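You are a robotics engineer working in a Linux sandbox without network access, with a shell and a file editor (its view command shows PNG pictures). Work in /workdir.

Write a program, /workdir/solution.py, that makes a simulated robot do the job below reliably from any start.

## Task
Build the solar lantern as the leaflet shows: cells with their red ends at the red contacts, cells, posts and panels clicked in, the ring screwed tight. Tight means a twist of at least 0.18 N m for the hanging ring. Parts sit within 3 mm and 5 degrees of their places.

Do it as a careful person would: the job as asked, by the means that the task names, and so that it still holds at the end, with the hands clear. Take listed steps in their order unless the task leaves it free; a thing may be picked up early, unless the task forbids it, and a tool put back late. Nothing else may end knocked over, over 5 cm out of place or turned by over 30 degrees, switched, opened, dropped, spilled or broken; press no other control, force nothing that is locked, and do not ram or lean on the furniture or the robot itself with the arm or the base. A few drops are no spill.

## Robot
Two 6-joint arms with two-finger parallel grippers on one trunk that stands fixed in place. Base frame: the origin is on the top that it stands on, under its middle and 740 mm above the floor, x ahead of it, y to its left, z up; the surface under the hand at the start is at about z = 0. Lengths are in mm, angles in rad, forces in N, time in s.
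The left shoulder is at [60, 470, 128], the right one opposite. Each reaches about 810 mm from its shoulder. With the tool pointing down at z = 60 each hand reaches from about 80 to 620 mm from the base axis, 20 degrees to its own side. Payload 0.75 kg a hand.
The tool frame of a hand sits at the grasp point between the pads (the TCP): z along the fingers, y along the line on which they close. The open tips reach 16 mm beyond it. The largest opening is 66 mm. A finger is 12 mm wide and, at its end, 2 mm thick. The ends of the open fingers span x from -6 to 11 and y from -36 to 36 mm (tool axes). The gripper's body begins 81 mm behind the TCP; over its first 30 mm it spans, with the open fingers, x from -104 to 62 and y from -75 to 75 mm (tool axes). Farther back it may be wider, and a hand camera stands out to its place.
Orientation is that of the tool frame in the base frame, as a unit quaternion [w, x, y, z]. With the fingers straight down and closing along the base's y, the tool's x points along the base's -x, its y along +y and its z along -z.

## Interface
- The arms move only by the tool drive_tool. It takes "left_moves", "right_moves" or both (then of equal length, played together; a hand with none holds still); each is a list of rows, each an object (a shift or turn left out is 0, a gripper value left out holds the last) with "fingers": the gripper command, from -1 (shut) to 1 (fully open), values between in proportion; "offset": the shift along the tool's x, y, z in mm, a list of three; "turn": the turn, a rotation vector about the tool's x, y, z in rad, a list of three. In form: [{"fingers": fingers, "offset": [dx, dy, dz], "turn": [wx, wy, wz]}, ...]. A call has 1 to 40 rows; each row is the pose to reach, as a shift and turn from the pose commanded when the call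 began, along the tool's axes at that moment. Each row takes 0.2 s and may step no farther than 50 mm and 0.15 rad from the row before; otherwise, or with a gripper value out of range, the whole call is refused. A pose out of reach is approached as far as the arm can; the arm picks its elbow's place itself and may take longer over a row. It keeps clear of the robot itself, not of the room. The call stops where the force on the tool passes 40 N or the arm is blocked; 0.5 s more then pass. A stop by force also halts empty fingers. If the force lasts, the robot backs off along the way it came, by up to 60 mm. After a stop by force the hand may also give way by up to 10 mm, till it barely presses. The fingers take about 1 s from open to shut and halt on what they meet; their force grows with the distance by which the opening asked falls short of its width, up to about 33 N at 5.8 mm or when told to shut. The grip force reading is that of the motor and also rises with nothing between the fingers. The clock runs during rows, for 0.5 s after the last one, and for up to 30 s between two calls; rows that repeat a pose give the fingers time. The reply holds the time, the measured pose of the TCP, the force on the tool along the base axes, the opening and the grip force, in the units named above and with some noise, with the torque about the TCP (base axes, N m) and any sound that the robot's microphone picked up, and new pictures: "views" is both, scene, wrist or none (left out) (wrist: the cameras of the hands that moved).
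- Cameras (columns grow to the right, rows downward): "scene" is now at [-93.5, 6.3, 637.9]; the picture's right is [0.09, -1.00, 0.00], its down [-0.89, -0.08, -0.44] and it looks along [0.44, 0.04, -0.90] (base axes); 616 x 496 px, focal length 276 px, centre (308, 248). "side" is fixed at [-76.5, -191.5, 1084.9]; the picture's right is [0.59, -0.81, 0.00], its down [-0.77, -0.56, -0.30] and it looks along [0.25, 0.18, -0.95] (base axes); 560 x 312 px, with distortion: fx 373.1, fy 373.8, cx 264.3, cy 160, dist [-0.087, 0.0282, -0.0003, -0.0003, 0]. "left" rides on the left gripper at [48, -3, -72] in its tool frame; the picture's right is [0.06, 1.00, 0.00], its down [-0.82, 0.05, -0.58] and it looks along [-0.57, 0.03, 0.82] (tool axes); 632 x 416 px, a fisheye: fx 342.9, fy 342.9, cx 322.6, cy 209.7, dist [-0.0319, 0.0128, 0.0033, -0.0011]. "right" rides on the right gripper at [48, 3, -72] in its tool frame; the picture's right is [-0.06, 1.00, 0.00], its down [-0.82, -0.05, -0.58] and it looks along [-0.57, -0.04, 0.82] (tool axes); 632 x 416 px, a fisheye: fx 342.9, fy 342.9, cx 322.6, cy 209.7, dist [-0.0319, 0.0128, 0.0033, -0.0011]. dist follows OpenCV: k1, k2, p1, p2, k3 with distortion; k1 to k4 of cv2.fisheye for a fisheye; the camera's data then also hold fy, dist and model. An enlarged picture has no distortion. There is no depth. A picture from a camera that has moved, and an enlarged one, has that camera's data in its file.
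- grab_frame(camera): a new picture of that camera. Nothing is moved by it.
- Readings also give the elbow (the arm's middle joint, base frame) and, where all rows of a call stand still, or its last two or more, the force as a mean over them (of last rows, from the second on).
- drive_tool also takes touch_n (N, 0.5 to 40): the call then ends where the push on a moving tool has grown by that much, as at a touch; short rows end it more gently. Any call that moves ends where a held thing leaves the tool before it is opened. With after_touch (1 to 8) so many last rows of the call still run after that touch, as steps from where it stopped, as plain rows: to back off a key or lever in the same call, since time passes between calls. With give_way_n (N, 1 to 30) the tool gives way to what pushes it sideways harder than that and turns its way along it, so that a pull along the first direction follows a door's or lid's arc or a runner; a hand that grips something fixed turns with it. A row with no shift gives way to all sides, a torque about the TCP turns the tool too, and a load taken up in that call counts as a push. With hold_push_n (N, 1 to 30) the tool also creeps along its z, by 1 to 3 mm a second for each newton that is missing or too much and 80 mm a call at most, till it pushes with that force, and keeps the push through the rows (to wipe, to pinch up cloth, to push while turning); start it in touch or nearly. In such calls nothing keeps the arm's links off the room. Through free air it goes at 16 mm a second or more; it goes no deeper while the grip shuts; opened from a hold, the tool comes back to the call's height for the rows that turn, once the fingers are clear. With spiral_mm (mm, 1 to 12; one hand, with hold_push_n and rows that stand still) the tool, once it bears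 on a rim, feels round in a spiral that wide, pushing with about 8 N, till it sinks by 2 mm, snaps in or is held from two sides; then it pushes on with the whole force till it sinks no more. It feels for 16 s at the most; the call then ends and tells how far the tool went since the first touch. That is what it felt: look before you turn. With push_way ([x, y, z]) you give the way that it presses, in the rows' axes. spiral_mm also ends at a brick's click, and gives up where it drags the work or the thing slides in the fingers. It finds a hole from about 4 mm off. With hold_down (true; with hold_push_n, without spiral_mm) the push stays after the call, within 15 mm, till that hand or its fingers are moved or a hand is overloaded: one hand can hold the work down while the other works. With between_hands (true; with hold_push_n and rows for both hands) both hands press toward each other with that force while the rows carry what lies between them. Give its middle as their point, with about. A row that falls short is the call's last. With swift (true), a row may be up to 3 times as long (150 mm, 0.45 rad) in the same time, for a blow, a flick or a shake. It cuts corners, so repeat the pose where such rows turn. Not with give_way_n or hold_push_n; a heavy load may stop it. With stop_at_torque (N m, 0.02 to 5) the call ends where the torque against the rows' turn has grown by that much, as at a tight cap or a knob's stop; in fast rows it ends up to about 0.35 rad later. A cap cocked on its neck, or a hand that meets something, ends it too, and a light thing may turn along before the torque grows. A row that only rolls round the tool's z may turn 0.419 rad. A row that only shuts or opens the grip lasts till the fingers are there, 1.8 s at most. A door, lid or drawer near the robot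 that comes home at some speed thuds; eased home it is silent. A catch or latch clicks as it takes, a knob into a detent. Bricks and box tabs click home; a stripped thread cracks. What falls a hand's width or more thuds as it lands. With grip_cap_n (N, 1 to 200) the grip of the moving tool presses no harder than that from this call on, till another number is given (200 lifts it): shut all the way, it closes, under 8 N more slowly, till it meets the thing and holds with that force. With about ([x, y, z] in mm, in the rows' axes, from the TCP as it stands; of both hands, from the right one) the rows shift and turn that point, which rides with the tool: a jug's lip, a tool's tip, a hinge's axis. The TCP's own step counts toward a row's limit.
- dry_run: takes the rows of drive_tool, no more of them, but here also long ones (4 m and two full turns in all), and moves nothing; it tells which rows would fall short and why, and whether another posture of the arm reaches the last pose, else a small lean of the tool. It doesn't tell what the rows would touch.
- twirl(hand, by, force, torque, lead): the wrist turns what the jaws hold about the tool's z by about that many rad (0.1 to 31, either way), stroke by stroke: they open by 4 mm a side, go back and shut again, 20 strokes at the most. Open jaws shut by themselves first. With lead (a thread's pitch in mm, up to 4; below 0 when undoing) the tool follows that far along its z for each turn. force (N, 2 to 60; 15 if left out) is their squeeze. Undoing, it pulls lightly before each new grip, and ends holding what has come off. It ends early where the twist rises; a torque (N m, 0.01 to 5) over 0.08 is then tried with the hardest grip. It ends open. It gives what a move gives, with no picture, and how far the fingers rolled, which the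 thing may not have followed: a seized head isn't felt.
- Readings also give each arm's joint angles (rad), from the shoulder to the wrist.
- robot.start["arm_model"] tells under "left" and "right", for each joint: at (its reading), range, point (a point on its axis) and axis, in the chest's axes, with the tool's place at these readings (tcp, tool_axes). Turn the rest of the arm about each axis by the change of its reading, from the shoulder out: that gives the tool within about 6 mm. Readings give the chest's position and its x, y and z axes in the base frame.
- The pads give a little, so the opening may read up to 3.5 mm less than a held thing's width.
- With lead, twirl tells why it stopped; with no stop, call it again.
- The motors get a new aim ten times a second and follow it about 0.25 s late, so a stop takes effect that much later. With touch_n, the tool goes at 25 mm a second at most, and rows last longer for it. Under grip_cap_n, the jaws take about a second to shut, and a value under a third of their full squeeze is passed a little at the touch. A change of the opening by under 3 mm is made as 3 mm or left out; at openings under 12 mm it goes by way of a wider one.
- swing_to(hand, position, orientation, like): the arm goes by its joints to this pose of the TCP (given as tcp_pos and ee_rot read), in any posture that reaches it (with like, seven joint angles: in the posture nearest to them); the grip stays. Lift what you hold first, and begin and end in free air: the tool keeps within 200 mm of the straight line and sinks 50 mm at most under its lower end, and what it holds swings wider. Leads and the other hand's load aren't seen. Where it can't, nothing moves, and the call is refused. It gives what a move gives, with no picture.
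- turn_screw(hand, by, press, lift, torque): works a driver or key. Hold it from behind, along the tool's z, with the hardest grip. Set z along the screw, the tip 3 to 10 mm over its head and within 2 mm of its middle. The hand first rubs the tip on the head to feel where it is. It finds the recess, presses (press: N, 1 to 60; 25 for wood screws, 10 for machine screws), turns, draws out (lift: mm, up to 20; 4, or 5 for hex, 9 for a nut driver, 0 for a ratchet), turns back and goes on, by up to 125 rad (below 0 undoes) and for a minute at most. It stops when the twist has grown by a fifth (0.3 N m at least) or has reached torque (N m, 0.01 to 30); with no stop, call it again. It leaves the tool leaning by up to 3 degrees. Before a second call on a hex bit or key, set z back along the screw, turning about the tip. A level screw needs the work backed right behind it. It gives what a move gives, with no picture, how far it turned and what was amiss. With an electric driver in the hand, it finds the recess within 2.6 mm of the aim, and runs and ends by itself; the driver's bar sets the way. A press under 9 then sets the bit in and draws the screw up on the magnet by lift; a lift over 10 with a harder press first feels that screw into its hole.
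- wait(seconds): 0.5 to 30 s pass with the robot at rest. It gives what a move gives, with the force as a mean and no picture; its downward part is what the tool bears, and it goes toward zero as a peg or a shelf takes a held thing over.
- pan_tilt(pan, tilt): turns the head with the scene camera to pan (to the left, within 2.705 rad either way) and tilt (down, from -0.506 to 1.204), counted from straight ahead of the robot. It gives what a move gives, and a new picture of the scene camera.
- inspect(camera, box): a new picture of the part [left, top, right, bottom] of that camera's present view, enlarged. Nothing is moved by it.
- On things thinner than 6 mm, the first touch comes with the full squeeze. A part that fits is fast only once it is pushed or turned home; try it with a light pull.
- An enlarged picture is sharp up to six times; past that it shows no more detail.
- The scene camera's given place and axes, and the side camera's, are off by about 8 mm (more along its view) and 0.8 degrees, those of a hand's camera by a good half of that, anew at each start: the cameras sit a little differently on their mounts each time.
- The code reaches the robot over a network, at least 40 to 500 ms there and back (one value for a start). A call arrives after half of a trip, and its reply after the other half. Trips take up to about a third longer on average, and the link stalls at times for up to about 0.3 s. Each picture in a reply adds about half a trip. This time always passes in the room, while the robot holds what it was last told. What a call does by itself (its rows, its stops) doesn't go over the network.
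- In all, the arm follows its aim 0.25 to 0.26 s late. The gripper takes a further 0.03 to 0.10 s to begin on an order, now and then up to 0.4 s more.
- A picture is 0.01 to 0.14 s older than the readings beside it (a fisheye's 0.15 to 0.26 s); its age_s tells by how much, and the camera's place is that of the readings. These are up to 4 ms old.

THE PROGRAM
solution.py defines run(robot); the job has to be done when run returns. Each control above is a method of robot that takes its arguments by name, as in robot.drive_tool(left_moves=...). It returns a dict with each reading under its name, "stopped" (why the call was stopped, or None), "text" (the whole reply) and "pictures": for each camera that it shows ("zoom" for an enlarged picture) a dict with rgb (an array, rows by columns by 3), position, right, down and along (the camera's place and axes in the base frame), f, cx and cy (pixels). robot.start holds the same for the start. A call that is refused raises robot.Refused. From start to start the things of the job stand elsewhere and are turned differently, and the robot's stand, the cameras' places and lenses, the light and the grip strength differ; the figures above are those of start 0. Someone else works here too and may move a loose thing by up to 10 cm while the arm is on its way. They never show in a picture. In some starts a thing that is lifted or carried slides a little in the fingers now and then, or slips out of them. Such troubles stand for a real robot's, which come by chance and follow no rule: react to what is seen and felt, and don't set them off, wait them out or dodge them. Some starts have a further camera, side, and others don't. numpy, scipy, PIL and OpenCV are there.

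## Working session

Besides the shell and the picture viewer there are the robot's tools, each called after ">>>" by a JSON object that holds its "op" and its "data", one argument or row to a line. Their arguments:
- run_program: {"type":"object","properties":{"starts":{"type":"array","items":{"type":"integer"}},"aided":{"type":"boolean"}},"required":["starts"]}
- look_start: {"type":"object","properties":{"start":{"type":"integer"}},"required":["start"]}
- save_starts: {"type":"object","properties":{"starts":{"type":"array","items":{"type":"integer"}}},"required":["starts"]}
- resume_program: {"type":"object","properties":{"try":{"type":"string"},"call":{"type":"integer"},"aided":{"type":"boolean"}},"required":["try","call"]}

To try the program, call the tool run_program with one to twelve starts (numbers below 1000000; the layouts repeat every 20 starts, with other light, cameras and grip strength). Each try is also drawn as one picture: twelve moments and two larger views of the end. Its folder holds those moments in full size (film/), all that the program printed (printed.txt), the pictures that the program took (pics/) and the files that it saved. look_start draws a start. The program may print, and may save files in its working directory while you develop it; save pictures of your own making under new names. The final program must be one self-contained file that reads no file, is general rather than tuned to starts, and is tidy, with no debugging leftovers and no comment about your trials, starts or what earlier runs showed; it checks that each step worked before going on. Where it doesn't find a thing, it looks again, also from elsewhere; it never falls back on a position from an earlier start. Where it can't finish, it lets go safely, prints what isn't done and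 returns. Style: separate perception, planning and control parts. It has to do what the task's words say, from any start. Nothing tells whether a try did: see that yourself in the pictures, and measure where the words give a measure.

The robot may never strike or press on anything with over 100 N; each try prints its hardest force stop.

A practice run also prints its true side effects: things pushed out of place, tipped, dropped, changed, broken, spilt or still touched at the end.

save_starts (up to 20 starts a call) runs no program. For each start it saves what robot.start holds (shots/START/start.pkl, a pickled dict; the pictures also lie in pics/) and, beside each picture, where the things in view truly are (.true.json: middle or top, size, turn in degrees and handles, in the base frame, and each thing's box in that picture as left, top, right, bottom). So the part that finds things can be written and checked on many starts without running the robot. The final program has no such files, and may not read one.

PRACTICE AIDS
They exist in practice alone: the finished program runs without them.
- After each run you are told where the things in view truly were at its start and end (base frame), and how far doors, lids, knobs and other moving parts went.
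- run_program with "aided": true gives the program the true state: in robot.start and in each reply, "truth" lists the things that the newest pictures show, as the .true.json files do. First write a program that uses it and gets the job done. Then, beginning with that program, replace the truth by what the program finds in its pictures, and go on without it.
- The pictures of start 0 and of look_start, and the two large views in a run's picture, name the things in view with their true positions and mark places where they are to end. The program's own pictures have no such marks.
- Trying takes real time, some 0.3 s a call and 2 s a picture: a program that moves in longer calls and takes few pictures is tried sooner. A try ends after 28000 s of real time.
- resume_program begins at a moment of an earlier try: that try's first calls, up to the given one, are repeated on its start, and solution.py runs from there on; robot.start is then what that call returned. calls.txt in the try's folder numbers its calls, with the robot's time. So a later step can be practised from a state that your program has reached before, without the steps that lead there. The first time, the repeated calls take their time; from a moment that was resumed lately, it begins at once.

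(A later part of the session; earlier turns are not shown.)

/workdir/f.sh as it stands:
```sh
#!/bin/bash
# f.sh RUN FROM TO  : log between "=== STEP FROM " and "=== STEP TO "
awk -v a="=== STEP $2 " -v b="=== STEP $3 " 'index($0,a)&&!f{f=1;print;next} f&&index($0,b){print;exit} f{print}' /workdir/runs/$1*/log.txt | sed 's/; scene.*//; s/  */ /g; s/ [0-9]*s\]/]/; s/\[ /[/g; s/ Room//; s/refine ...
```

```bash
cd /workdir; cat src/b_kit.py
```

```text
# ---------------------------------------------------------------- the kit's parts and the gripper

# Red, green, blue of a face turned up, and how freely its look may vary.
PAINTS = {
    "table": (112, 120, 126, 1.6), "room": (140, 140, 135, 2.5), "slate": (85, 97, 108, 1.0),
    "green": (54, 138, 79, 1.45), "white": (208, 213, 212, 1.0), "hole": (75, 78, 78, 1.4),
    "yellow": (226, 215, 45, 1.5), "ochre": (130, 120, 15, 1.4), "gold": (205, 170, 40, 1.2),
    "red": (205, 50, 48, 1.2), "teal": (63, 165, 168, 1.35), "black": (42, 42, 41, 1.0),
    "frost": (250, 255, 255, 1.2), "grey": (150, 158, 156, 1.2), "paper": (225, 222, 210, 1.2),
    "mirror": (175, 175, 172, 1.3), "steel": (150, 155, 152, 2.0), "thread": (205, 203, 203, 1.6),
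    "rust": (170, 75, 50, 1.8), "solar": (62, 55, 72, 1.6), "groove": (22, 22, 22, 1.0),
    "casing": (62, 60, 58, 1.0),
}
SIDES = (-1, 1)
ROD_TOP = 160.0
TRAY_TOP = 8.0
HOOP = np.array([0, 0, 31.3])   # the middle of the ring's hoop
FINGERTIP = np.array([2.0, 0.0, 16.0])
PINCH = Pose([2.0, 0.0, 10.0])
WIDEST = 66.0
MAST = Pose([22, 0, 0], rot_y(-13))


def taper(lower, upper, paint, **options):
    return Solid(oblong(*lower), oblong(*upper), paint, **options)


def spot(radius, z, paint):
    return drum(radius, (z, z + 0.05), paint, corners=20, rims=(False, True))


def base_shape():
    solids = [block(both(56), both(46), (0, 5), "green"),
              drum(3, (3, 145), "steel", corners=16, rims=(False, False)),
              drum(3, (145, ROD_TOP - 1.2), "thread", corners=16, rims=(False, False)),
              drum(3, (ROD_TOP - 1.2, ROD_TOP), "thread", 2, corners=16, rims=(False, True)),
              block(both(11), (-48, -46), (9, 19), "black", seen=False)]
    for s in SIDES:
        end, side = (s * 56, s * 52.9), (s * 46, s * 42.9)
        solids += [block(end, both(46), (0, 25.7), "green"), block(both(56), side, (0, 25.7), "green"),
                   taper((end, both(46), 25.7), ((s * 56, s * 53.9), both(46), 27.1), "green"),
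                   taper((both(56), side, 25.7), (both(56), (s * 46, s * 43.9), 27.1), "green")]
        for y in (-21, 21):
            xs, ys = (s * 33.2, s * 34.8), (y - 7, y + 7)
            solids += [block(xs, ys, (5, 18), "rust" if s > 0 else "green"),
                       taper((xs, ys, 18), ((s * 33.75, xs[1]), ys, 19.2), "red" if s > 0 else "frost")]
            solids += [block((s * 23, s * 25), (y + t * 9.5, y + t * 12.5), (5, 17), "green") for t in SIDES]
    return Shape(solids)


def cell_shape():
    lying = Pose(R=rot_y(90))
    return Shape([drum(9, (-32.5, 24.3), "teal", at=lying), drum(9, (24.3, 31.3), "red", at=lying)])


def deck_shape():
    sockets = [block(both(4.4), both(4.4), (16, 16.05), "hole", at=flat(s * 46, t * 36), rims=(False, True))
               for s in SIDES for t in SIDES]
    return Shape([block(both(56), both(46), (4, 16), "white"), drum(13, (16, 28), "white"), spot(3.7, 28, "hole"),
                  block(both(52), both(42), (0, 4), "white", seen=False)] + sockets)


def column_shape():
    strips = [block((10, 12.6), both(2.2), (7.5, 49), "gold", at=flat(0, 0, 0, a)) for a in range(0, 360, 45)]
    return Shape([drum(12, (0, 56), "grey"), spot(3.9, 56, "hole")] + strips)


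def cone_shape():
    return Shape([drum(23, (0, 13.9), "slate", rims=(False, False)),
                  drum(23, (13.9, 14), "mirror", rims=(False, True)), spot(3.7, 14, "black")])


def post_shape():
    solids = [block(both(3), both(3), (8, 93), "groove"), block(both(4), both(4), (0, 8), "black")]
    for s in SIDES:
        for t in SIDES:
            rib = (s * 1.9, s * 6), (t * 1.9, t * 6)
            solids += [block(*rib, (8, 90), "black"),
                       taper((*rib, 90), ((s * 3.55, s * 6), (t * 3.55, t * 6), 93), "black")]
    return Shape(solids)


def pane_shape(width):
    full, blunt = (both(width / 2), both(1.5)), (both(width / 2 - 0.75), both(0.75))
    return Shape([block(*full, (3, 80), "frost"), taper((*full, 80), (*blunt, 83), "frost", smooth=True, rims=(False, "soft")),
                  taper((*blunt, 0), (*full, 3), "frost", smooth=True, rims=("soft", False))], rack=24)


def roof_shape():
    return Shape([block(both(60), both(50), (5.5, 10.6), "yellow"), drum(13, (10.6, 23), "yellow"), spot(3.7, 23, "ochre")])


def seal_shape():
    return Shape([drum(11, (0, 8), "red"), spot(3.7, 8, "hole")])


def ring_shape():
    section = circle(4, 0, 12) + [14.9, 0, 0]
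    turns = [section @ rot_y(a).T + HOOP for a in np.linspace(0, 360, 19)]
    hoop = [Solid(a, b, "black", smooth=True, rims=(False, False)) for a, b in zip(turns, turns[1:])]
    return Shape(hoop + [drum(11, (0, 14), "black")])


def panel_shape():
    return Shape([block(both(45), both(13), (0, 5), "solar")])


def leaflet_shape():
    return Shape([block((0, 2), both(214), (0, 296), "paper", at=Pose(R=rot_y(35)))])


def foot_shape():
    return Shape([drum(110, (0, 11), "casing", corners=8, at=flat(0, 0, 0, 22.5)),
                  drum(68, (11, 80), "casing", corners=16), drum(58, (80, 160), "casing", corners=12),
                  block((-190, -70), both(55), (0, 70), "casing")])


def mast_shape():
    return Shape([drum(48, (0, 12), "grey", at=Pose(MAST.p), corners=12), block(both(20), both(20), (0, 450), "casing", at=MAST)])


def finger_shape(side):
    def section(back, xs):
        return oblong(xs, (side * 0.07 * back, side * (1.3 + 0.38 * back)), FINGERTIP[2] - back)

    tip, middle, knuckle = section(0, (-3.1, 7.0)), section(34, (-13, 14.8)), section(60, (-27, 31))
    return Shape([Solid(tip, middle, "black", rims=(True, False)), Solid(middle, knuckle, "black", seen=False),
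                  block((-27, 31), (side * 4, side * 26), (-44, -77), "black", seen=False)])


def palm_shape():
    boxes = [(both(22), both(75), (-77, -110)), (both(30), both(30), (-110, -215)),
             ((-50, -107), both(22), (-103, -152))]
    bracket = taper(((-20, -22), both(12), -81), ((-20, -90), both(12), -106), "black", seen=False)
    return Shape([block(*box, "black", seen=False) for box in boxes] + [bracket])


def lens_shape():
    return Shape([block(both(9), both(9), (-17, 0), "black", seen=False)])


def snag_shape():
    return Shape([block(both(4), both(22), (FINGERTIP[2] - 3, FINGERTIP[2]), "black", seen=False)])


def hand_down(yaw, tilt=0.0):
    """Fingers down, the camera on the side named by yaw, the wrist leaning that way by tilt."""
    return rot_z(yaw) @ rot_y(tilt) @ rot_x(180)


def grip(x, z, yaw=0.0, tilt=0.0):
    """The tool's pose in a part's frame: fingertips at height z, and x along yaw from its middle."""
    R = hand_down(yaw, tilt)
    return Pose(rot_z(yaw) @ [x, 0, z] - R @ FINGERTIP, R)


def turns(step):
    return [rot_z(a) for a in np.arange(0, 360, step)]


def leaning(x, z, tilts, yaws=(0,)):
    """Grips x off a part's middle, on either side, with the wrist leaning outward and the lowest fingertip corner at z."""
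    return [grip(s * x, z + 5 * np.sin(np.radians(tilt)), yaw, s * tilt)
            for yaw in yaws for tilt in tilts for s in (SIDES if x or tilt else (1,))]


def lying(height, middle, turns):
    """Poses of a toppled part, whose axis has its middle at some height over the work top."""
    return [Pose([0, 0, height], R) @ Pose([0, 0, -middle]) for R in turns]


@dataclass(eq=False)
class Kind:
    name: str
    shape: Shape
    key: str            # the paint by which it is spotted
    period: float       # it looks the same after a turn by so many degrees; 0 if it is round
    rest: float         # height of its frame as it waits on a tray
    width: float = 0.0  # across the grip
    grips: list = field(default_factory=list)
    alike: tuple = ()   # turns in its own frame that make no difference to the build
    entry: float = 0.0  # height over its seat at which it first meets the lantern
    marks: tuple = ()   # the kinds of part by which its seat is sighted
    click: float = 0.0  # the hardest push, in N, that its click fit may take; 0 if it has none
    hover: float = 10.0  # height over its entry from which it is sighted
    proud: float = 2.5  # height over its seat at which it may stop when lowered
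    spare: list = field(default_factory=list)   # grips for where the usual ones won't do
    falls: list = field(default_factory=list)   # its poses when it has toppled
    sideways: list = field(default_factory=list)    # grips from above for when it has toppled
    match: float = 0.42     # how well a picture has to match it for it to count as found
    swing: float = 1.0      # how prone it is to swing between the fingers
    wobble: float = 0.0     # by how many degrees it may lean about its length as it waits
    stand: float = 0.0  # height of its frame on the bare work top; None if it would topple there

    @property
    def upright(self):
        return [] if self.stand is None else [flat(0, 0, self.stand)]


LEAFLET = Kind("leaflet", leaflet_shape(), "paper", 180, 12)
BASE = Kind("base", base_shape(), "green", 360, 1, 6, leaning(0, 144, (0, 20), range(0, 180, 45)), turns(360), stand=1)
CELL = Kind("cell", cell_shape(), "teal", 360, 20, 18, leaning(10, -4.5, [23], (0, 180)),
            [rot_x(a) for a in (0, -4, 4)], 14, [BASE], click=34, proud=7, stand=9,
            spare=leaning(0, -4, (0, 20), (0, 180)) + leaning(16, -4, [0], (0, 180)) + leaning(24, -4, (0, 12), (0, 180)))
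DECK = Kind("deck", deck_shape(), "white", 180, 8, 26, [grip(-2, 19.5, yaw, 29) for yaw in range(0, 360, 30)],
            turns(180), ROD_TOP - 27, [BASE])
COLUMN = Kind("LED column", column_shape(), "gold", 45, 8, 25, leaning(0, 36, (0, 12)), turns(45), ROD_TOP - 51, [BASE, DECK],
              hover=15, spare=leaning(-4, 26, (40, 50), (0, 15, 30)), falls=lying(12, 28, [rot_y(90)]),
              sideways=leaning(-5, 23, (90, 70), (0, 15, 30)))
CONE = Kind("mirror cone", cone_shape(), "mirror", 0, 8, 46, leaning(0, 3, (0, 12)), turns(30), ROD_TOP - 107, [BASE, DECK, COLUMN])
POST = Kind("post", post_shape(), "black", 90, 9, 12, leaning(0, 73, (0, 12)), turns(90), 8, [DECK], click=22, hover=22,
            proud=4, spare=leaning(-1, 52, (40, 50)), falls=lying(6, 46, [rot_y(90), rot_y(-90)]),
            sideways=[grip for z in (42, 20, 70) for grip in leaning(-2, z, (90, 65, 115))])
PANE = dict(alike=turns(180), entry=85, marks=[DECK, POST], hover=15, proud=14, match=0.74, wobble=2, stand=None)
WIDE_PANE = Kind("wide pane", pane_shape(85), "frost", 180, 8, 3,
                 [grip(x, 69, 0, tilt) for x, tilt in ((8, 3), (14, 7), (22, 14), (24, -8))], **PANE)
NARROW_PANE = Kind("narrow pane", pane_shape(65), "frost", 180, 8, 3,
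                   [grip(x, 60, 0, tilt) for x, tilt in ((0, 0), (8, 12), (14, -8))], **PANE)
PANES = (WIDE_PANE, NARROW_PANE)
ROOF = Kind("roof", roof_shape(), "yellow", 180, 8, 26, leaning(0, 14, (0, 12), range(0, 180, 30)), turns(180),
            ROD_TOP - 118.2, [BASE, DECK, POST])
SEAL = Kind("seal", seal_shape(), "red", 0, 8, 22, leaning(0, 2, (0, 15)), turns(30), ROD_TOP - 141.2, [BASE, ROOF], swing=0.05)
RING = Kind("ring", ring_shape(), "black", 180, 8, 8, [grip(2, 24)], turns(180), ROD_TOP - 153.2, [BASE, ROOF, SEAL],
            proud=3.8, spare=leaning(0, 34, (15, 22)) + [flat(s * 14.9, 0) @ side for s in SIDES for side in leaning(-2, 26, [45], [90])],
            falls=lying(11.2, 14, [rot_x(102), rot_x(-102)]),
            sideways=[Pose(HOOP, rot_y(a)) @ flat(14.9, 0) @ side
                      for a in (0, -60, -120, 180) for side in leaning(-2, -5, (68, 90, 112), [90])])
PANEL = Kind("solar panel", panel_shape(), "solar", 180, 16, 26, leaning(30, 1, (0, 10, 20)) + leaning(38, 1, (0, 10)),
             turns(180), 2, [ROOF], click=34, proud=7)
ON_THE_ROD = (DECK, COLUMN, CONE, ROOF, SEAL)

# The leaflet's steps: each part and its seat in the base's frame.
STEPS = ([(CELL, flat(0, y, 14.6)) for y in (21, -21)]
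         + [(DECK, flat(0, 0, 23)), (COLUMN, flat(0, 0, 51)), (CONE, flat(0, 0, 107))]
         + [(POST, flat(s * 46, t * 36, 30.6)) for s in (1, -1) for t in (1, -1)]
         + [(WIDE_PANE, flat(0, t * 36, 39)) for t in (1, -1)]
         + [(NARROW_PANE, flat(s * 46, 0, 39, 90)) for s in (1, -1)]
         + [(ROOF, flat(0, 0, 118.2)), (SEAL, flat(0, 0, 141.2)), (RING, flat(0, 0, 154))]
         + [(PANEL, flat(0, y, 128.8)) for y in (31, -31)])
```

```bash
cd /workdir; ls runs/045_start90 runs/045_start90/o | head -80; cat ov.py; cat z_dev.py; W=220 ./f.sh 045_start90 0 3 | sed -n 120,220p
```

```text
runs/045_start90:
calls.txt
film
film.png
k
log.txt
o
pics
printed.txt
solution.py
state0.pkl
state0r1.pkl
state0r2.pkl
state0r3.pkl
state0r4.pkl
state0r5.pkl
state0r6.pkl
state0r7.pkl
state0r8.pkl
state0r9.pkl

runs/045_start90/o:
0001.jpg
0002.jpg
0003.jpg
0004.jpg
0005.jpg
0006.jpg
0007.jpg
0008.jpg
0009.jpg
0010.jpg
0011.jpg
0012.jpg
0013.jpg
0014.jpg
0015.jpg
0016.jpg
0017.jpg
0018.jpg
0019.jpg
0020.jpg
0021.jpg
0022.jpg
0023.jpg
0024.jpg
0025.jpg
0026.jpg
0027.jpg
0028.jpg
0029.jpg
0030.jpg
0031.jpg
0032.jpg
0033.jpg
0034.jpg
0035.jpg
0036.jpg
0037.jpg
0038.jpg
0039.jpg
0040.jpg
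0041.jpg
0042.jpg
0043.jpg
0044.jpg
0045.jpg
0046.jpg
0047.jpg
0048.jpg
0049.jpg
0050.jpg
0051.jpg
0052.jpg
0053.jpg
0054.jpg
0055.jpg
0056.jpg
0057.jpg
0058.jpg
import sys,numpy as np,cv2
from PIL import Image
run=sys.argv[1]; ns=[]; cols=3; scale=1
for a in sys.argv[2:]:
    if a.startswith('c'): cols=int(a[1:])
    elif a.startswith('s'): scale=float(a[1:])
    elif '-' in a: x,y=map(int,a.split('-')); ns+=list(range(x,y+1))
    else: ns.append(int(a))
import glob
d=glob.glob(f'/workdir/runs/{run}*')[0] if not run.startswith('/') else run
ims=[np.array(Image.open(f'{d}/o/{n:04d}.jpg')) for n in ns]
if scale!=1: ims=[cv2.resize(i,None,fx=scale,fy=scale,interpolation=cv2.INTER_AREA) for i in ims]
h=max(i.shape[0] for i in ims);w=max(i.shape[1] for i in ims)
W=np.zeros((h*((len(ims)+cols-1)//cols),w*min(cols,len(ims)),3),np.uint8)
for k,i in enumerate(ims): W[h*(k//cols):h*(k//cols)+i.shape[0],w*(k%cols):w*(k%cols)+i.shape[1]]=i
Image.fromarray(W).save('/workdir/v/a.png')
import pickle,io,os,time,base64,zlib,traceback,types
from PIL import Image
np.set_printoptions(precision=2,suppress=True,linewidth=220)
class DEV: quiet=0; calls=0; n=0; depth=0; link=None; truth=None; snaps=True; t0=time.time(); keep=False
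def LOG(*a):
    t=DEV.link.reply.get('clock',0) if DEV.link else 0
    with open('log.txt','a') as f: print(f'[{DEV.calls} {t:.0f}s]'+' '*DEV.depth,*a,file=f)
def tw(t): return ' '.join(f'{x:.1f}' for x in t[:3])+' |'+' '.join(f'{x:.1f}' for x in np.degrees(t[3:6]))
def ps(p): return f'({p.p[0]:.1f},{p.p[1]:.1f},{p.p[2]:.1f} y{p.yaw:.1f} l{p.lean:.1f})'
def nm(b):
    if hasattr(b,'kind'): return b.kind.name
    for h in (DEV.link.hands if DEV.link else []):
        if b is h.tool: return h.side+'.tool'
        if b is h.camera: return h.side+'.cam'
        if b is h.pinch: return 'pinch'
        if b in h.fingers: return 'finger'
    return 'scene' if b.shape is None else 'body'
def SNAP(view,bodies,others,label=''):
    DEV.n+=1
    if not DEV.snaps: return DEV.n
    os.makedirs('o',exist_ok=True)
    im=np.clip(view.rgb,0,255).astype(np.uint8).copy()
    for b in bodies:
        o=Outline(view,b,others,5)
        if not len(o): continue
        o.search(3); w=o.match(1.4)[1]
        for p,x in zip(o.pixels,w): cv2.circle(im,(int(p[0]*16),int(p[1]*16)),14,(0,0,255) if x>.5 else (255,0,255),-1,cv2.LINE_AA,4)
    cv2.putText(im,f'{DEV.n} c{DEV.calls} {label}',(4,18),0,.6,(255,128,0),2)
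    Image.fromarray(im).save(f'o/{DEV.n:04d}.jpg',quality=88); return DEV.n
def report(fit,sights,what):
    ns=[SNAP(v,bs,fit.others,what) for v,bs in sights[-2:]]
    bodies=list(dict.fromkeys(b for _,bs in sights for b in bs))
    sup=', '.join(f'{nm(b)} {fit.support([b])[0]:.2f}/{fit.support([b])[1]:.0f}' for b in bodies)
    LOG(what,ns,sup,';','; '.join(f'{nm(n)} {tw(d)}' for n,d in zip(fit.nodes,fit.drift().reshape(-1,6))))
def hush(fn,after=None):
    def w(*a,**k):
        DEV.quiet+=1
        try: r=fn(*a,**k)
        finally: DEV.quiet-=1
        if after and not DEV.quiet: after(r,*a,**k)
        return r
    return w
Fit.refine=hush(Fit.refine,lambda r,s,sights,*a,**k:report(s,sights,'refine'))
Fit.acquire=hush(Fit.acquire,lambda r,s,v,bs,*a,**k:report(s,[(v,bs)],'acquire'))
find_parts=hush(find_parts,lambda r,vs,kinds,others,*a,**k:LOG('found',len(r),'of',len(kinds),[SNAP(v,r,others+r,'find') for v in vs],'; '.join(nm(p)+ps(p.pose) for p in r)))
_call=Link.call
def call(self,name,**k):
    DEV.link=self; r=_call(self,name,**k); DEV.calls+=1
    if r.get('truth'): DEV.truth=r['truth']
    extra=[l for l in r['text'].split('\n') if l and not l.startswith(('left_','right_','chest','head','clock','taken')) and 'joints allow' not in l and 'cy of its own' not in l]
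    if r.get('stopped') or extra: LOG('CALL',name,r.get('stopped'),extra)
    return r
Link.call=call
def fmt(x):
    if isinstance(x,Pose): return ps(x)
    if isinstance(x,Body): return nm(x)
    if isinstance(x,Hand): return x.side
    if isinstance(x,Kind): return x.name
    if isinstance(x,(float,np.floating)): return f'{x:.2f}'
    if isinstance(x,(list,tuple)): return '['+','.join(fmt(y) for y in x[:6])+']'
    if isinstance(x,(np.ndarray,int,str,bool,np.bool_)) or x is None: return str(x)
    return type(x).__name__
def trace(cls,name,after=None):
    fn=getattr(cls,name)
    def w(self,*a,**k):
        head=' '.join([name,*[fmt(x) for x in a if not isinstance(x,np.ndarray)]])
        if cls is not Arm: LOG('>',head)
        DEV.depth+=1
        try: r=fn(self,*a,**k)
        except Setback as e: LOG('!',name,e); raise
        finally: DEV.depth-=1
        x=after(self,r,*a,**k) if after else None
        if r is not None or x: LOG('<',head if cls is Arm else name,'' if r is None else fmt(r),x or '')
        return r
    setattr(cls,name,w)
def _persist(o):
    if isinstance(o,type) and globals().get(o.__name__) is o and o.__module__==Pose.__module__: return ('g',o.__name__)
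    if isinstance(o,Kind): return ('g',next(n for n,v in globals().items() if v is o))
    if isinstance(o,Shape):
        for n,v in globals().items():
            if isinstance(v,Kind) and v.shape is o: return ('s',n)
    if DEV.link and o is DEV.link.robot: return ('r',)
def SAVE(name,obj):
    with open(name,'wb') as f:
        p=pickle.Pickler(f); p.persistent_id=_persist; p.dump(obj)
def LOAD(data,robot=None):
    u=pickle.Unpickler(io.BytesIO(data)); u.persistent_load=lambda i: robot if i[0]=='r' else globals()[i[1]] if i[0]=='g' else globals()[i[1]].shape
    return u.load()
def _slim(self):
    rgb=np.clip(self.rgb if getattr(self,'keep',0) else self.rgb[:8,:8],0,255).astype(np.uint8); f=io.BytesIO(); Image.fromarray(rgb).save(f,'JPEG',quality=97,subsampling=0)
    return dict(vars(self),gradients={},halved=None,smooth=None,rgb=f.getvalue())
def _fat(self,d):
    vars(self).update(d); self.rgb=np.array(Image.open(io.BytesIO(self.rgb)) if isinstance(self.rgb,bytes) else self.rgb).astype(np.float32); self.smooth=cv2.GaussianBlur(self.rgb,(0,0),0.7)
View.__getstate__=_slim; View.__setstate__=_fat
Link.__getstate__=lambda s: dict(vars(s),reply={k:v for k,v in s.reply.items() if k!='pictures'})
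def TRUTH(parts):
    T=DEV.truth or []; T=T['things'] if isinstance(T,dict) else T; out=[]
    for p in parts:
        c=[x for x in T if p.kind.name.split()[-1].lower() in x['name'].lower()]
        if c:
            x=min(c,key=lambda x:np.linalg.norm(p.centre-x['centre'])); out.append(f"{nm(p)} {p.centre-x['centre']} y{wrap(p.pose.yaw-x['yaw'],p.kind.period or 1):.1f}")
    LOG('truth:','; '.join(out))
def _st(s):
    h=s.hand; r=s.link.reply; x=f"F{np.array(r[h.side+'_force'])} w{h.width:.1f}"
    return x+(f' load{ps(DEV.bench.base.pose.inv()@h.load.pose)}' if h.load and DEV.bench.base and DEV.bench.base is not h.load and abs(h.load.pose.p[1])<140 else '')
def _miss(s,goal): return 'miss '+str(s.hand.tool.pose.p-goal.p)+str(np.degrees(rotvec(s.hand.tool.pose.R@goal.R.T)))+' '+_st(s)
trace(Arm,'travel',lambda s,r,room,goal:_miss(s,goal))
trace(Arm,'slide',lambda s,r,goal,*a,**k:_miss(s,goal))
trace(Arm,'dip',lambda s,r,goal,point,h:f'miss {s.hand.tool.pose(point)-goal(point)} droop{s.droop[3:5]*1e3} '+_st(s))
for n in('press','relax','roll'): trace(Arm,n,lambda s,r,*a,**k:_st(s))
for n in list(vars(Builder)):
    if not n.startswith('_') and n not in ('build','rise','tight','clicks_due','draw_out','stand_lantern','over','height'): trace(Builder,n)
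for n in ('examine','locate','check_grip','check_pane','find_lantern','survey','search'): trace(Bench,n)
_solve=Calibration.solve
def solve(s):
    r=_solve(s); DEV.cal=r; return r
Calibration.solve=solve
confirm=hush(confirm,lambda r,v,p,*a,**k:LOG('confirm',nm(p),f'{r:.2f}'))
_track=Bench.track; _merit=Fit.merit
def merit(s,view):
    DEV.sups.append((s,s.support(view=view),s.drift()[:6])); return _merit(s,view)
DEV.sups=[]; Fit.merit=merit
def KEEP(name,bench,views,*a):
    os.makedirs('k',exist_ok=True)
    for v in views: v.keep=True
    SAVE(f'k/{DEV.calls:04d}_{name}.pkl',(bench,*a))
    for v in views: v.keep=False
def track(s,views,bodies,frame,*a,**k):
    KEEP('track_'+nm(bodies[0]).split()[-1],s,views,views,bodies,frame,*a)
    before=frame.local; DEV.sups=[]; DEV.quiet+=1
    try: r=_track(s,views,bodies,frame,*a,**k)
    finally: DEV.quiet-=1
    hs={}
    for f,c,d in DEV.sups: hs.setdefault(f,[]).append(f'{c[0]:.2f}/{c[1]:.0f}')
    LOG('track',nm(bodies[0]),[SNAP(v,bodies,s.everything(),'track') for v in views],' | '.join(' '.join(h) for h in hs.values()),'WIDE' if r!=DEV.sups[0][1][0] else '','=>',tw(before.twist_to(frame.local)))
    return r
Bench.track=track
_fl=Bench.fit_lantern
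def fit_lantern(s,sights,play,free):
    if free or any(h.load and h.load.kind in PANES for h in s.hands): KEEP('sight',s,[v for v,_ in sights],sights,play,free)
    return _fl(s,sights,play,free)
Bench.fit_lantern=fit_lantern

_find=find_parts  # KEEP_find
def find_parts(views,kinds,others,*a,**k):
    if k.get('astray') and kinds: KEEP('find',DEV.bench,views,views,kinds,others)
    return _find(views,kinds,others,*a,**k)

_me=match_ends
def match_ends(view,pane,frame):
    KEEP('ends',DEV.bench,[view],view,pane,frame); b=frame.local; _me(view,pane,frame); LOG('ends',tw(b.twist_to(frame.local)))
[185] confirm post 0.64
[185] confirm LED column 0.66
[185] confirm post 0.65
[185] confirm post 0.65
[185] confirm post 0.62
[185] found 0 of 0 [70, 71, 72] 
[185] === STEP 0 call 185 real 472 setbacks 1
[185] > install cell (0.0,21.0,14.6 y0.0 l0.0)
[185] > fetch cell (0.0,21.0,14.6 y0.0 l0.0)
[185] > drag cell
[185] > touch
[187] < travel (226.3,40.7,60.2 y67.4 l156.0) miss [0.31 -0.51 0.28][-0.22 -0.09 0.02] F[-4.6 8.4 -1. ] w0.0
[188] < slide (226.3,40.7,45.2 y67.4 l156.0) miss [0.36 -0.45 0.85][-0.2 -0.06 0.09] F[-0.5 -1.1 2.3] w0.0
[189] < slide (226.3,40.7,38.2 y67.4 l156.0) miss [0.22 -0.64 1.69][-0.32 0.03 0.24] F[1.4 -0.7 6.4] w0.0
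[189] < touch left 
[190] < slide (269.0,82.5,37.4 y67.6 l155.8) 6.00 miss [-8.89 -7.37 4.35][-0.71 0.05 -0.92] F[0.9 -9.8 0.8] w0.0
[191] < relax F[1.7 -2.8 -0.2] w0.0
[192] < slide (260.6,74.4,66.9 y66.5 l155.2) miss [0.67 -0.01 -0.23][0.09 -0.14 -0.35] F[-0.2 0.7 -5.6] w0.0
[192] ! fetch there is no way to take the cell to its seat
[192] ! install there is no way to take the cell to its seat
[192] === STEP 0r2 call 192
[192] > recover
[192] > withdraw left
[193] < travel (340.0,422.9,240.0 y170.5 l180.0) miss [1. -0.14 -0. ][-0.04 -0.04 -0.14] F[6.9 -2.1 2.2] w0.0
[193] > withdraw right
[193] > find_lantern
[194] track base [73] 0.26/182 | 0.74/528 | 0.25/178 WIDE => -5.7 36.1 0.0 |0.0 -0.0 -1.4
[194] > survey
[197] confirm deck 0.94
[197] confirm roof 0.65
[197] confirm wide pane 0.96
[197] confirm narrow pane 0.95
[197] confirm solar panel 0.95
[197] confirm narrow pane 0.95
[197] confirm wide pane 0.94
[197] confirm solar panel 0.91
[197] confirm seal 0.80
[197] confirm ring 0.77
[197] confirm cell 0.75
[197] confirm mirror cone 0.74
[197] confirm post 0.63
[197] confirm LED column 0.66
[197] confirm post 0.64
[197] confirm post 0.66
[197] confirm post 0.64
[198] found 1 of 1 [74, 75, 76, 77] cell(221.4,58.5,62.7 y-52.8 l4.3)
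[198] === STEP 0 call 198 real 497 setbacks 2
[198] > install cell (0.0,21.0,14.6 y0.0 l0.0)
[198] > fetch cell (0.0,21.0,14.6 y0.0 l0.0)
[198] > grasp base Grasp
[199] < travel (234.9,67.9,205.1 y80.1 l160.0) miss [0.61 -2.32 0.02][-0.37 0.05 0.11] F[-4.3 6.8 -3.2] w0.0
[200] > locate left base
[203] track base [78, 79] 0.71/1104 0.81/982 | 0.76/1186 0.80/971 | 0.71/1100 0.81/984 | 0.78/1218 0.80/968 WIDE => 1.1 -0.1 -0.5 |-0.1 -0.7 -0.1
[203] < locate 1.16 
[205] < slide (233.1,60.6,181.0 y79.9 l159.4) miss [0.47 0.37 -0.16][-0.33 -0.11 -0.15] F[1.3 -0.8 3.9] w18.1
[206] < slide (232.0,53.7,162.3 y79.9 l159.4) miss [0.87 0.2 1. ][-0.23 -0.08 0.02] F[1.8 -0.9 3.3] w18.1
[207] < slide (232.0,53.7,162.3 y79.9 l159.4) miss [0.26 0.92 -1.43][0.25 0.19 -0.06] F[-2.4 6. -2.6] w18.1
[208] < slide (232.0,53.7,162.3 y79.9 l159.4) miss [0.41 -1.08 2.03][-0.51 -0.38 0. ] F[2.5 -2.8 -1.8] w18.1
[210] < slide (231.7,52.4,173.5 y79.8 l159.0) miss [-0.59 1.05 -4.74][0.54 0.25 0.11] F[-0.9 0.7 -9.1] w5.1
[211] < slide (205.6,27.5,173.8 y80.1 l159.6) 6.00 miss [-0.75 2.24 -4.66][0.63 -0.03 -0.03] F[-2.4 10.7 -6.7] w5.1
[211] > set_down left (205.0,25.0,1.4 y-54.9 l0.1)
[212] < slide (205.6,27.5,167.8 y80.1 l159.6) miss [-0.01 2.7 -2.74][0.54 0.1 -0.24] F[-0.2 3.6 2. ] w5.1
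[213] < slide (205.6,27.5,161.8 y80.1 l159.6) miss [0.8 1.27 3.58][0.02 0.01 0.29] F[2.3 -0.2 10.1] w5.1
[214] < relax F[-2.5 1.7 -2.2] w5.1
[214] > let_go left None (205.5,26.1,1.4 y-54.9 l0.1)
[216] < slide (208.3,42.0,203.2 y80.5 l159.3) miss [-0.06 -0.14 -0.4 ][0.05 -0.2 0.25] F[-0.5 -0.9 -5.3] w18.1
[220] R [80, 81] base 0.76/2308 ; base -0.6 1.2 -0.2 |0.2 -0.3 -1.3
[220] > examine cell
[222] > locate left cell 10
[225] track cell [82, 83] 0.39/99 0.01/1 | 0.93/183 0.87/81 | 0.05/10 0.75/79 | 0.39/99 0.00/0 WIDE => 18.3 -9.0 -44.8 |1.3 -3.9 -3.3
[225] < locate 49.20 
[225] > take cell Grasp
[225] > grasp cell Grasp
[227] < travel (199.8,67.9,69.8 y-57.4 l156.7) miss [0.75 0.87 0.48][0.15 -0.03 0.51] F[0. -1.3 3.2] w65.9
[228] > locate left cell
[231] track cell [84, 85] 0.76/261 0.85/46 | 0.77/260 0.85/41 | 0.79/265 0.87/43 | 0.78/261 0.82/41 => -0.1 -0.2 0.7 |-0.0 0.2 -0.1
[231] < locate 0.72 
[233] < slide (206.3,60.4,47.6 y-57.5 l156.9) miss [-0.05 1.21 -0.63][0.07 0.02 0.13] F[-3.1 6.8 1.7] w30.0
[234] < slide (211.5,54.6,29.2 y-57.5 l156.9) miss [0.09 0.36 0.95][-0.21 -0.09 0.19] F[-2.6 6.2 4.3] w29.7
[236] < slide (211.9,54.6,53.5 y-57.0 l157.1) miss [-0.12 3.13 -6.21][0.83 0.08 0.18] F[-0.5 0.4 -8.6] w16.7 load(-4.0,22.6,33.7 y0.6 l3.7)
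[236] > check_grip left
[239] track cell [86, 87] 0.79/245 0.55/22 | 0.81/253 0.58/24 | 0.79/246 0.58/24 | 0.81/252 0.59/26 => 0.2 0.4 1.1 |-0.2 0.6 0.2
[239] < fetch left 
[239] > insert left (0.0,21.0,14.6 y0.0 l0.0)
[240] < travel (212.5,54.4,52.8 y-57.7 l156.7) miss [-0.26 2.17 -3.74][0.59 0.42 0.29] F[-3.4 8.5 -3.1] w16.7 load(-2.0,22.1,34.6 y0.3 l4.0)
[240] > enter left (0.0,21.0,14.6 y-0.0 l4.0)
[240] > size_up left (0.0,21.0,14.6 y-0.0 l4.0)
[240] > check_grip left
[243] track cell [88, 89] 0.79/251 0.53/23 | 0.80/253 0.55/25 | 0.76/246 0.53/23 | 0.79/246 0.61/29 => -0.1 0.0 0.3 |0.0 0.2 -0.0
[246] R [90, 91] base 0.28/496, cell 0.75/223 ; base -3.2 -0.3 1.9 |0.1 0.2 1.9
[246] R [92, 93] base 0.27/505, cell 0.72/213 ; base -3.3 -0.8 3.5 |0.2 0.7 5.3
[246] ! size_up the lantern is not where it was seen
[246] ! enter the lantern is not where it was seen
[246] ! insert the lantern is not where it was seen
[246] ! install the lantern is not where it was seen
[246] === STEP 0r3 call 246
[246] > recover
[246] > put_away left
[246] > resting_place left
[246] < resting_place (90.0,80.0,9.0 y-55.8 l0.0) 
[246] > carry left (90.0,80.0,9.0 y-55.8 l0.0)
```

```bash
cd /workdir; python3 ov.py 045_start90 57 59 65 67 68 69 83 84 86 c3 s0.8; grep -n "snap\|pop\|CALL" runs/045_start90/log.txt | head -30; grep -n -i "cell" runs/045_start90/printed.txt | head; sed -n 130,180p runs/045_start90/calls.txt | cut -c1-200
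```

```text
1:Step 1: the cell doesn't click.
2:Step 1: there is no way to take the cell to its seat.
130 279.6 s drive_tool
131 280.9 s drive_tool
132 282.1 s wait
133 282.4 s inspect
134 282.8 s inspect
135 284.5 s drive_tool
136 285.9 s drive_tool
137 287.6 s drive_tool
138 288.9 s wait
139 289.2 s inspect
140 289.6 s inspect
141 291.4 s drive_tool
142 293.6 s drive_tool
143 295.4 s drive_tool
144 297.0 s drive_tool
145 298.6 s drive_tool
146 300.2 s drive_tool
147 301.8 s drive_tool
148 303.4 s drive_tool
149 305.8 s drive_tool
150 307.2 s drive_tool
151 309.6 s drive_tool
152 311.0 s drive_tool
153 312.6 s drive_tool
154 318.1 s drive_tool
155 320.1 s drive_tool
156 321.5 s drive_tool
157 323.1 s drive_tool
158 324.5 s drive_tool
159 326.1 s drive_tool
160 327.6 s drive_tool
161 329.2 s drive_tool
162 330.8 s drive_tool
163 332.4 s drive_tool
164 334.0 s drive_tool
165 336.4 s drive_tool
166 338.6 s drive_tool
167 339.6 s drive_tool
168 343.1 s drive_tool
169 345.1 s drive_tool
170 346.7 s drive_tool
171 348.3 s drive_tool
172 349.9 s drive_tool
173 351.5 s drive_tool
174 353.1 s drive_tool
175 354.7 s drive_tool
176 356.2 s drive_tool
177 358.4 s drive_tool
178 360.6 s drive_tool
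179 361.8 s drive_tool
180 364.0 s drive_tool
```

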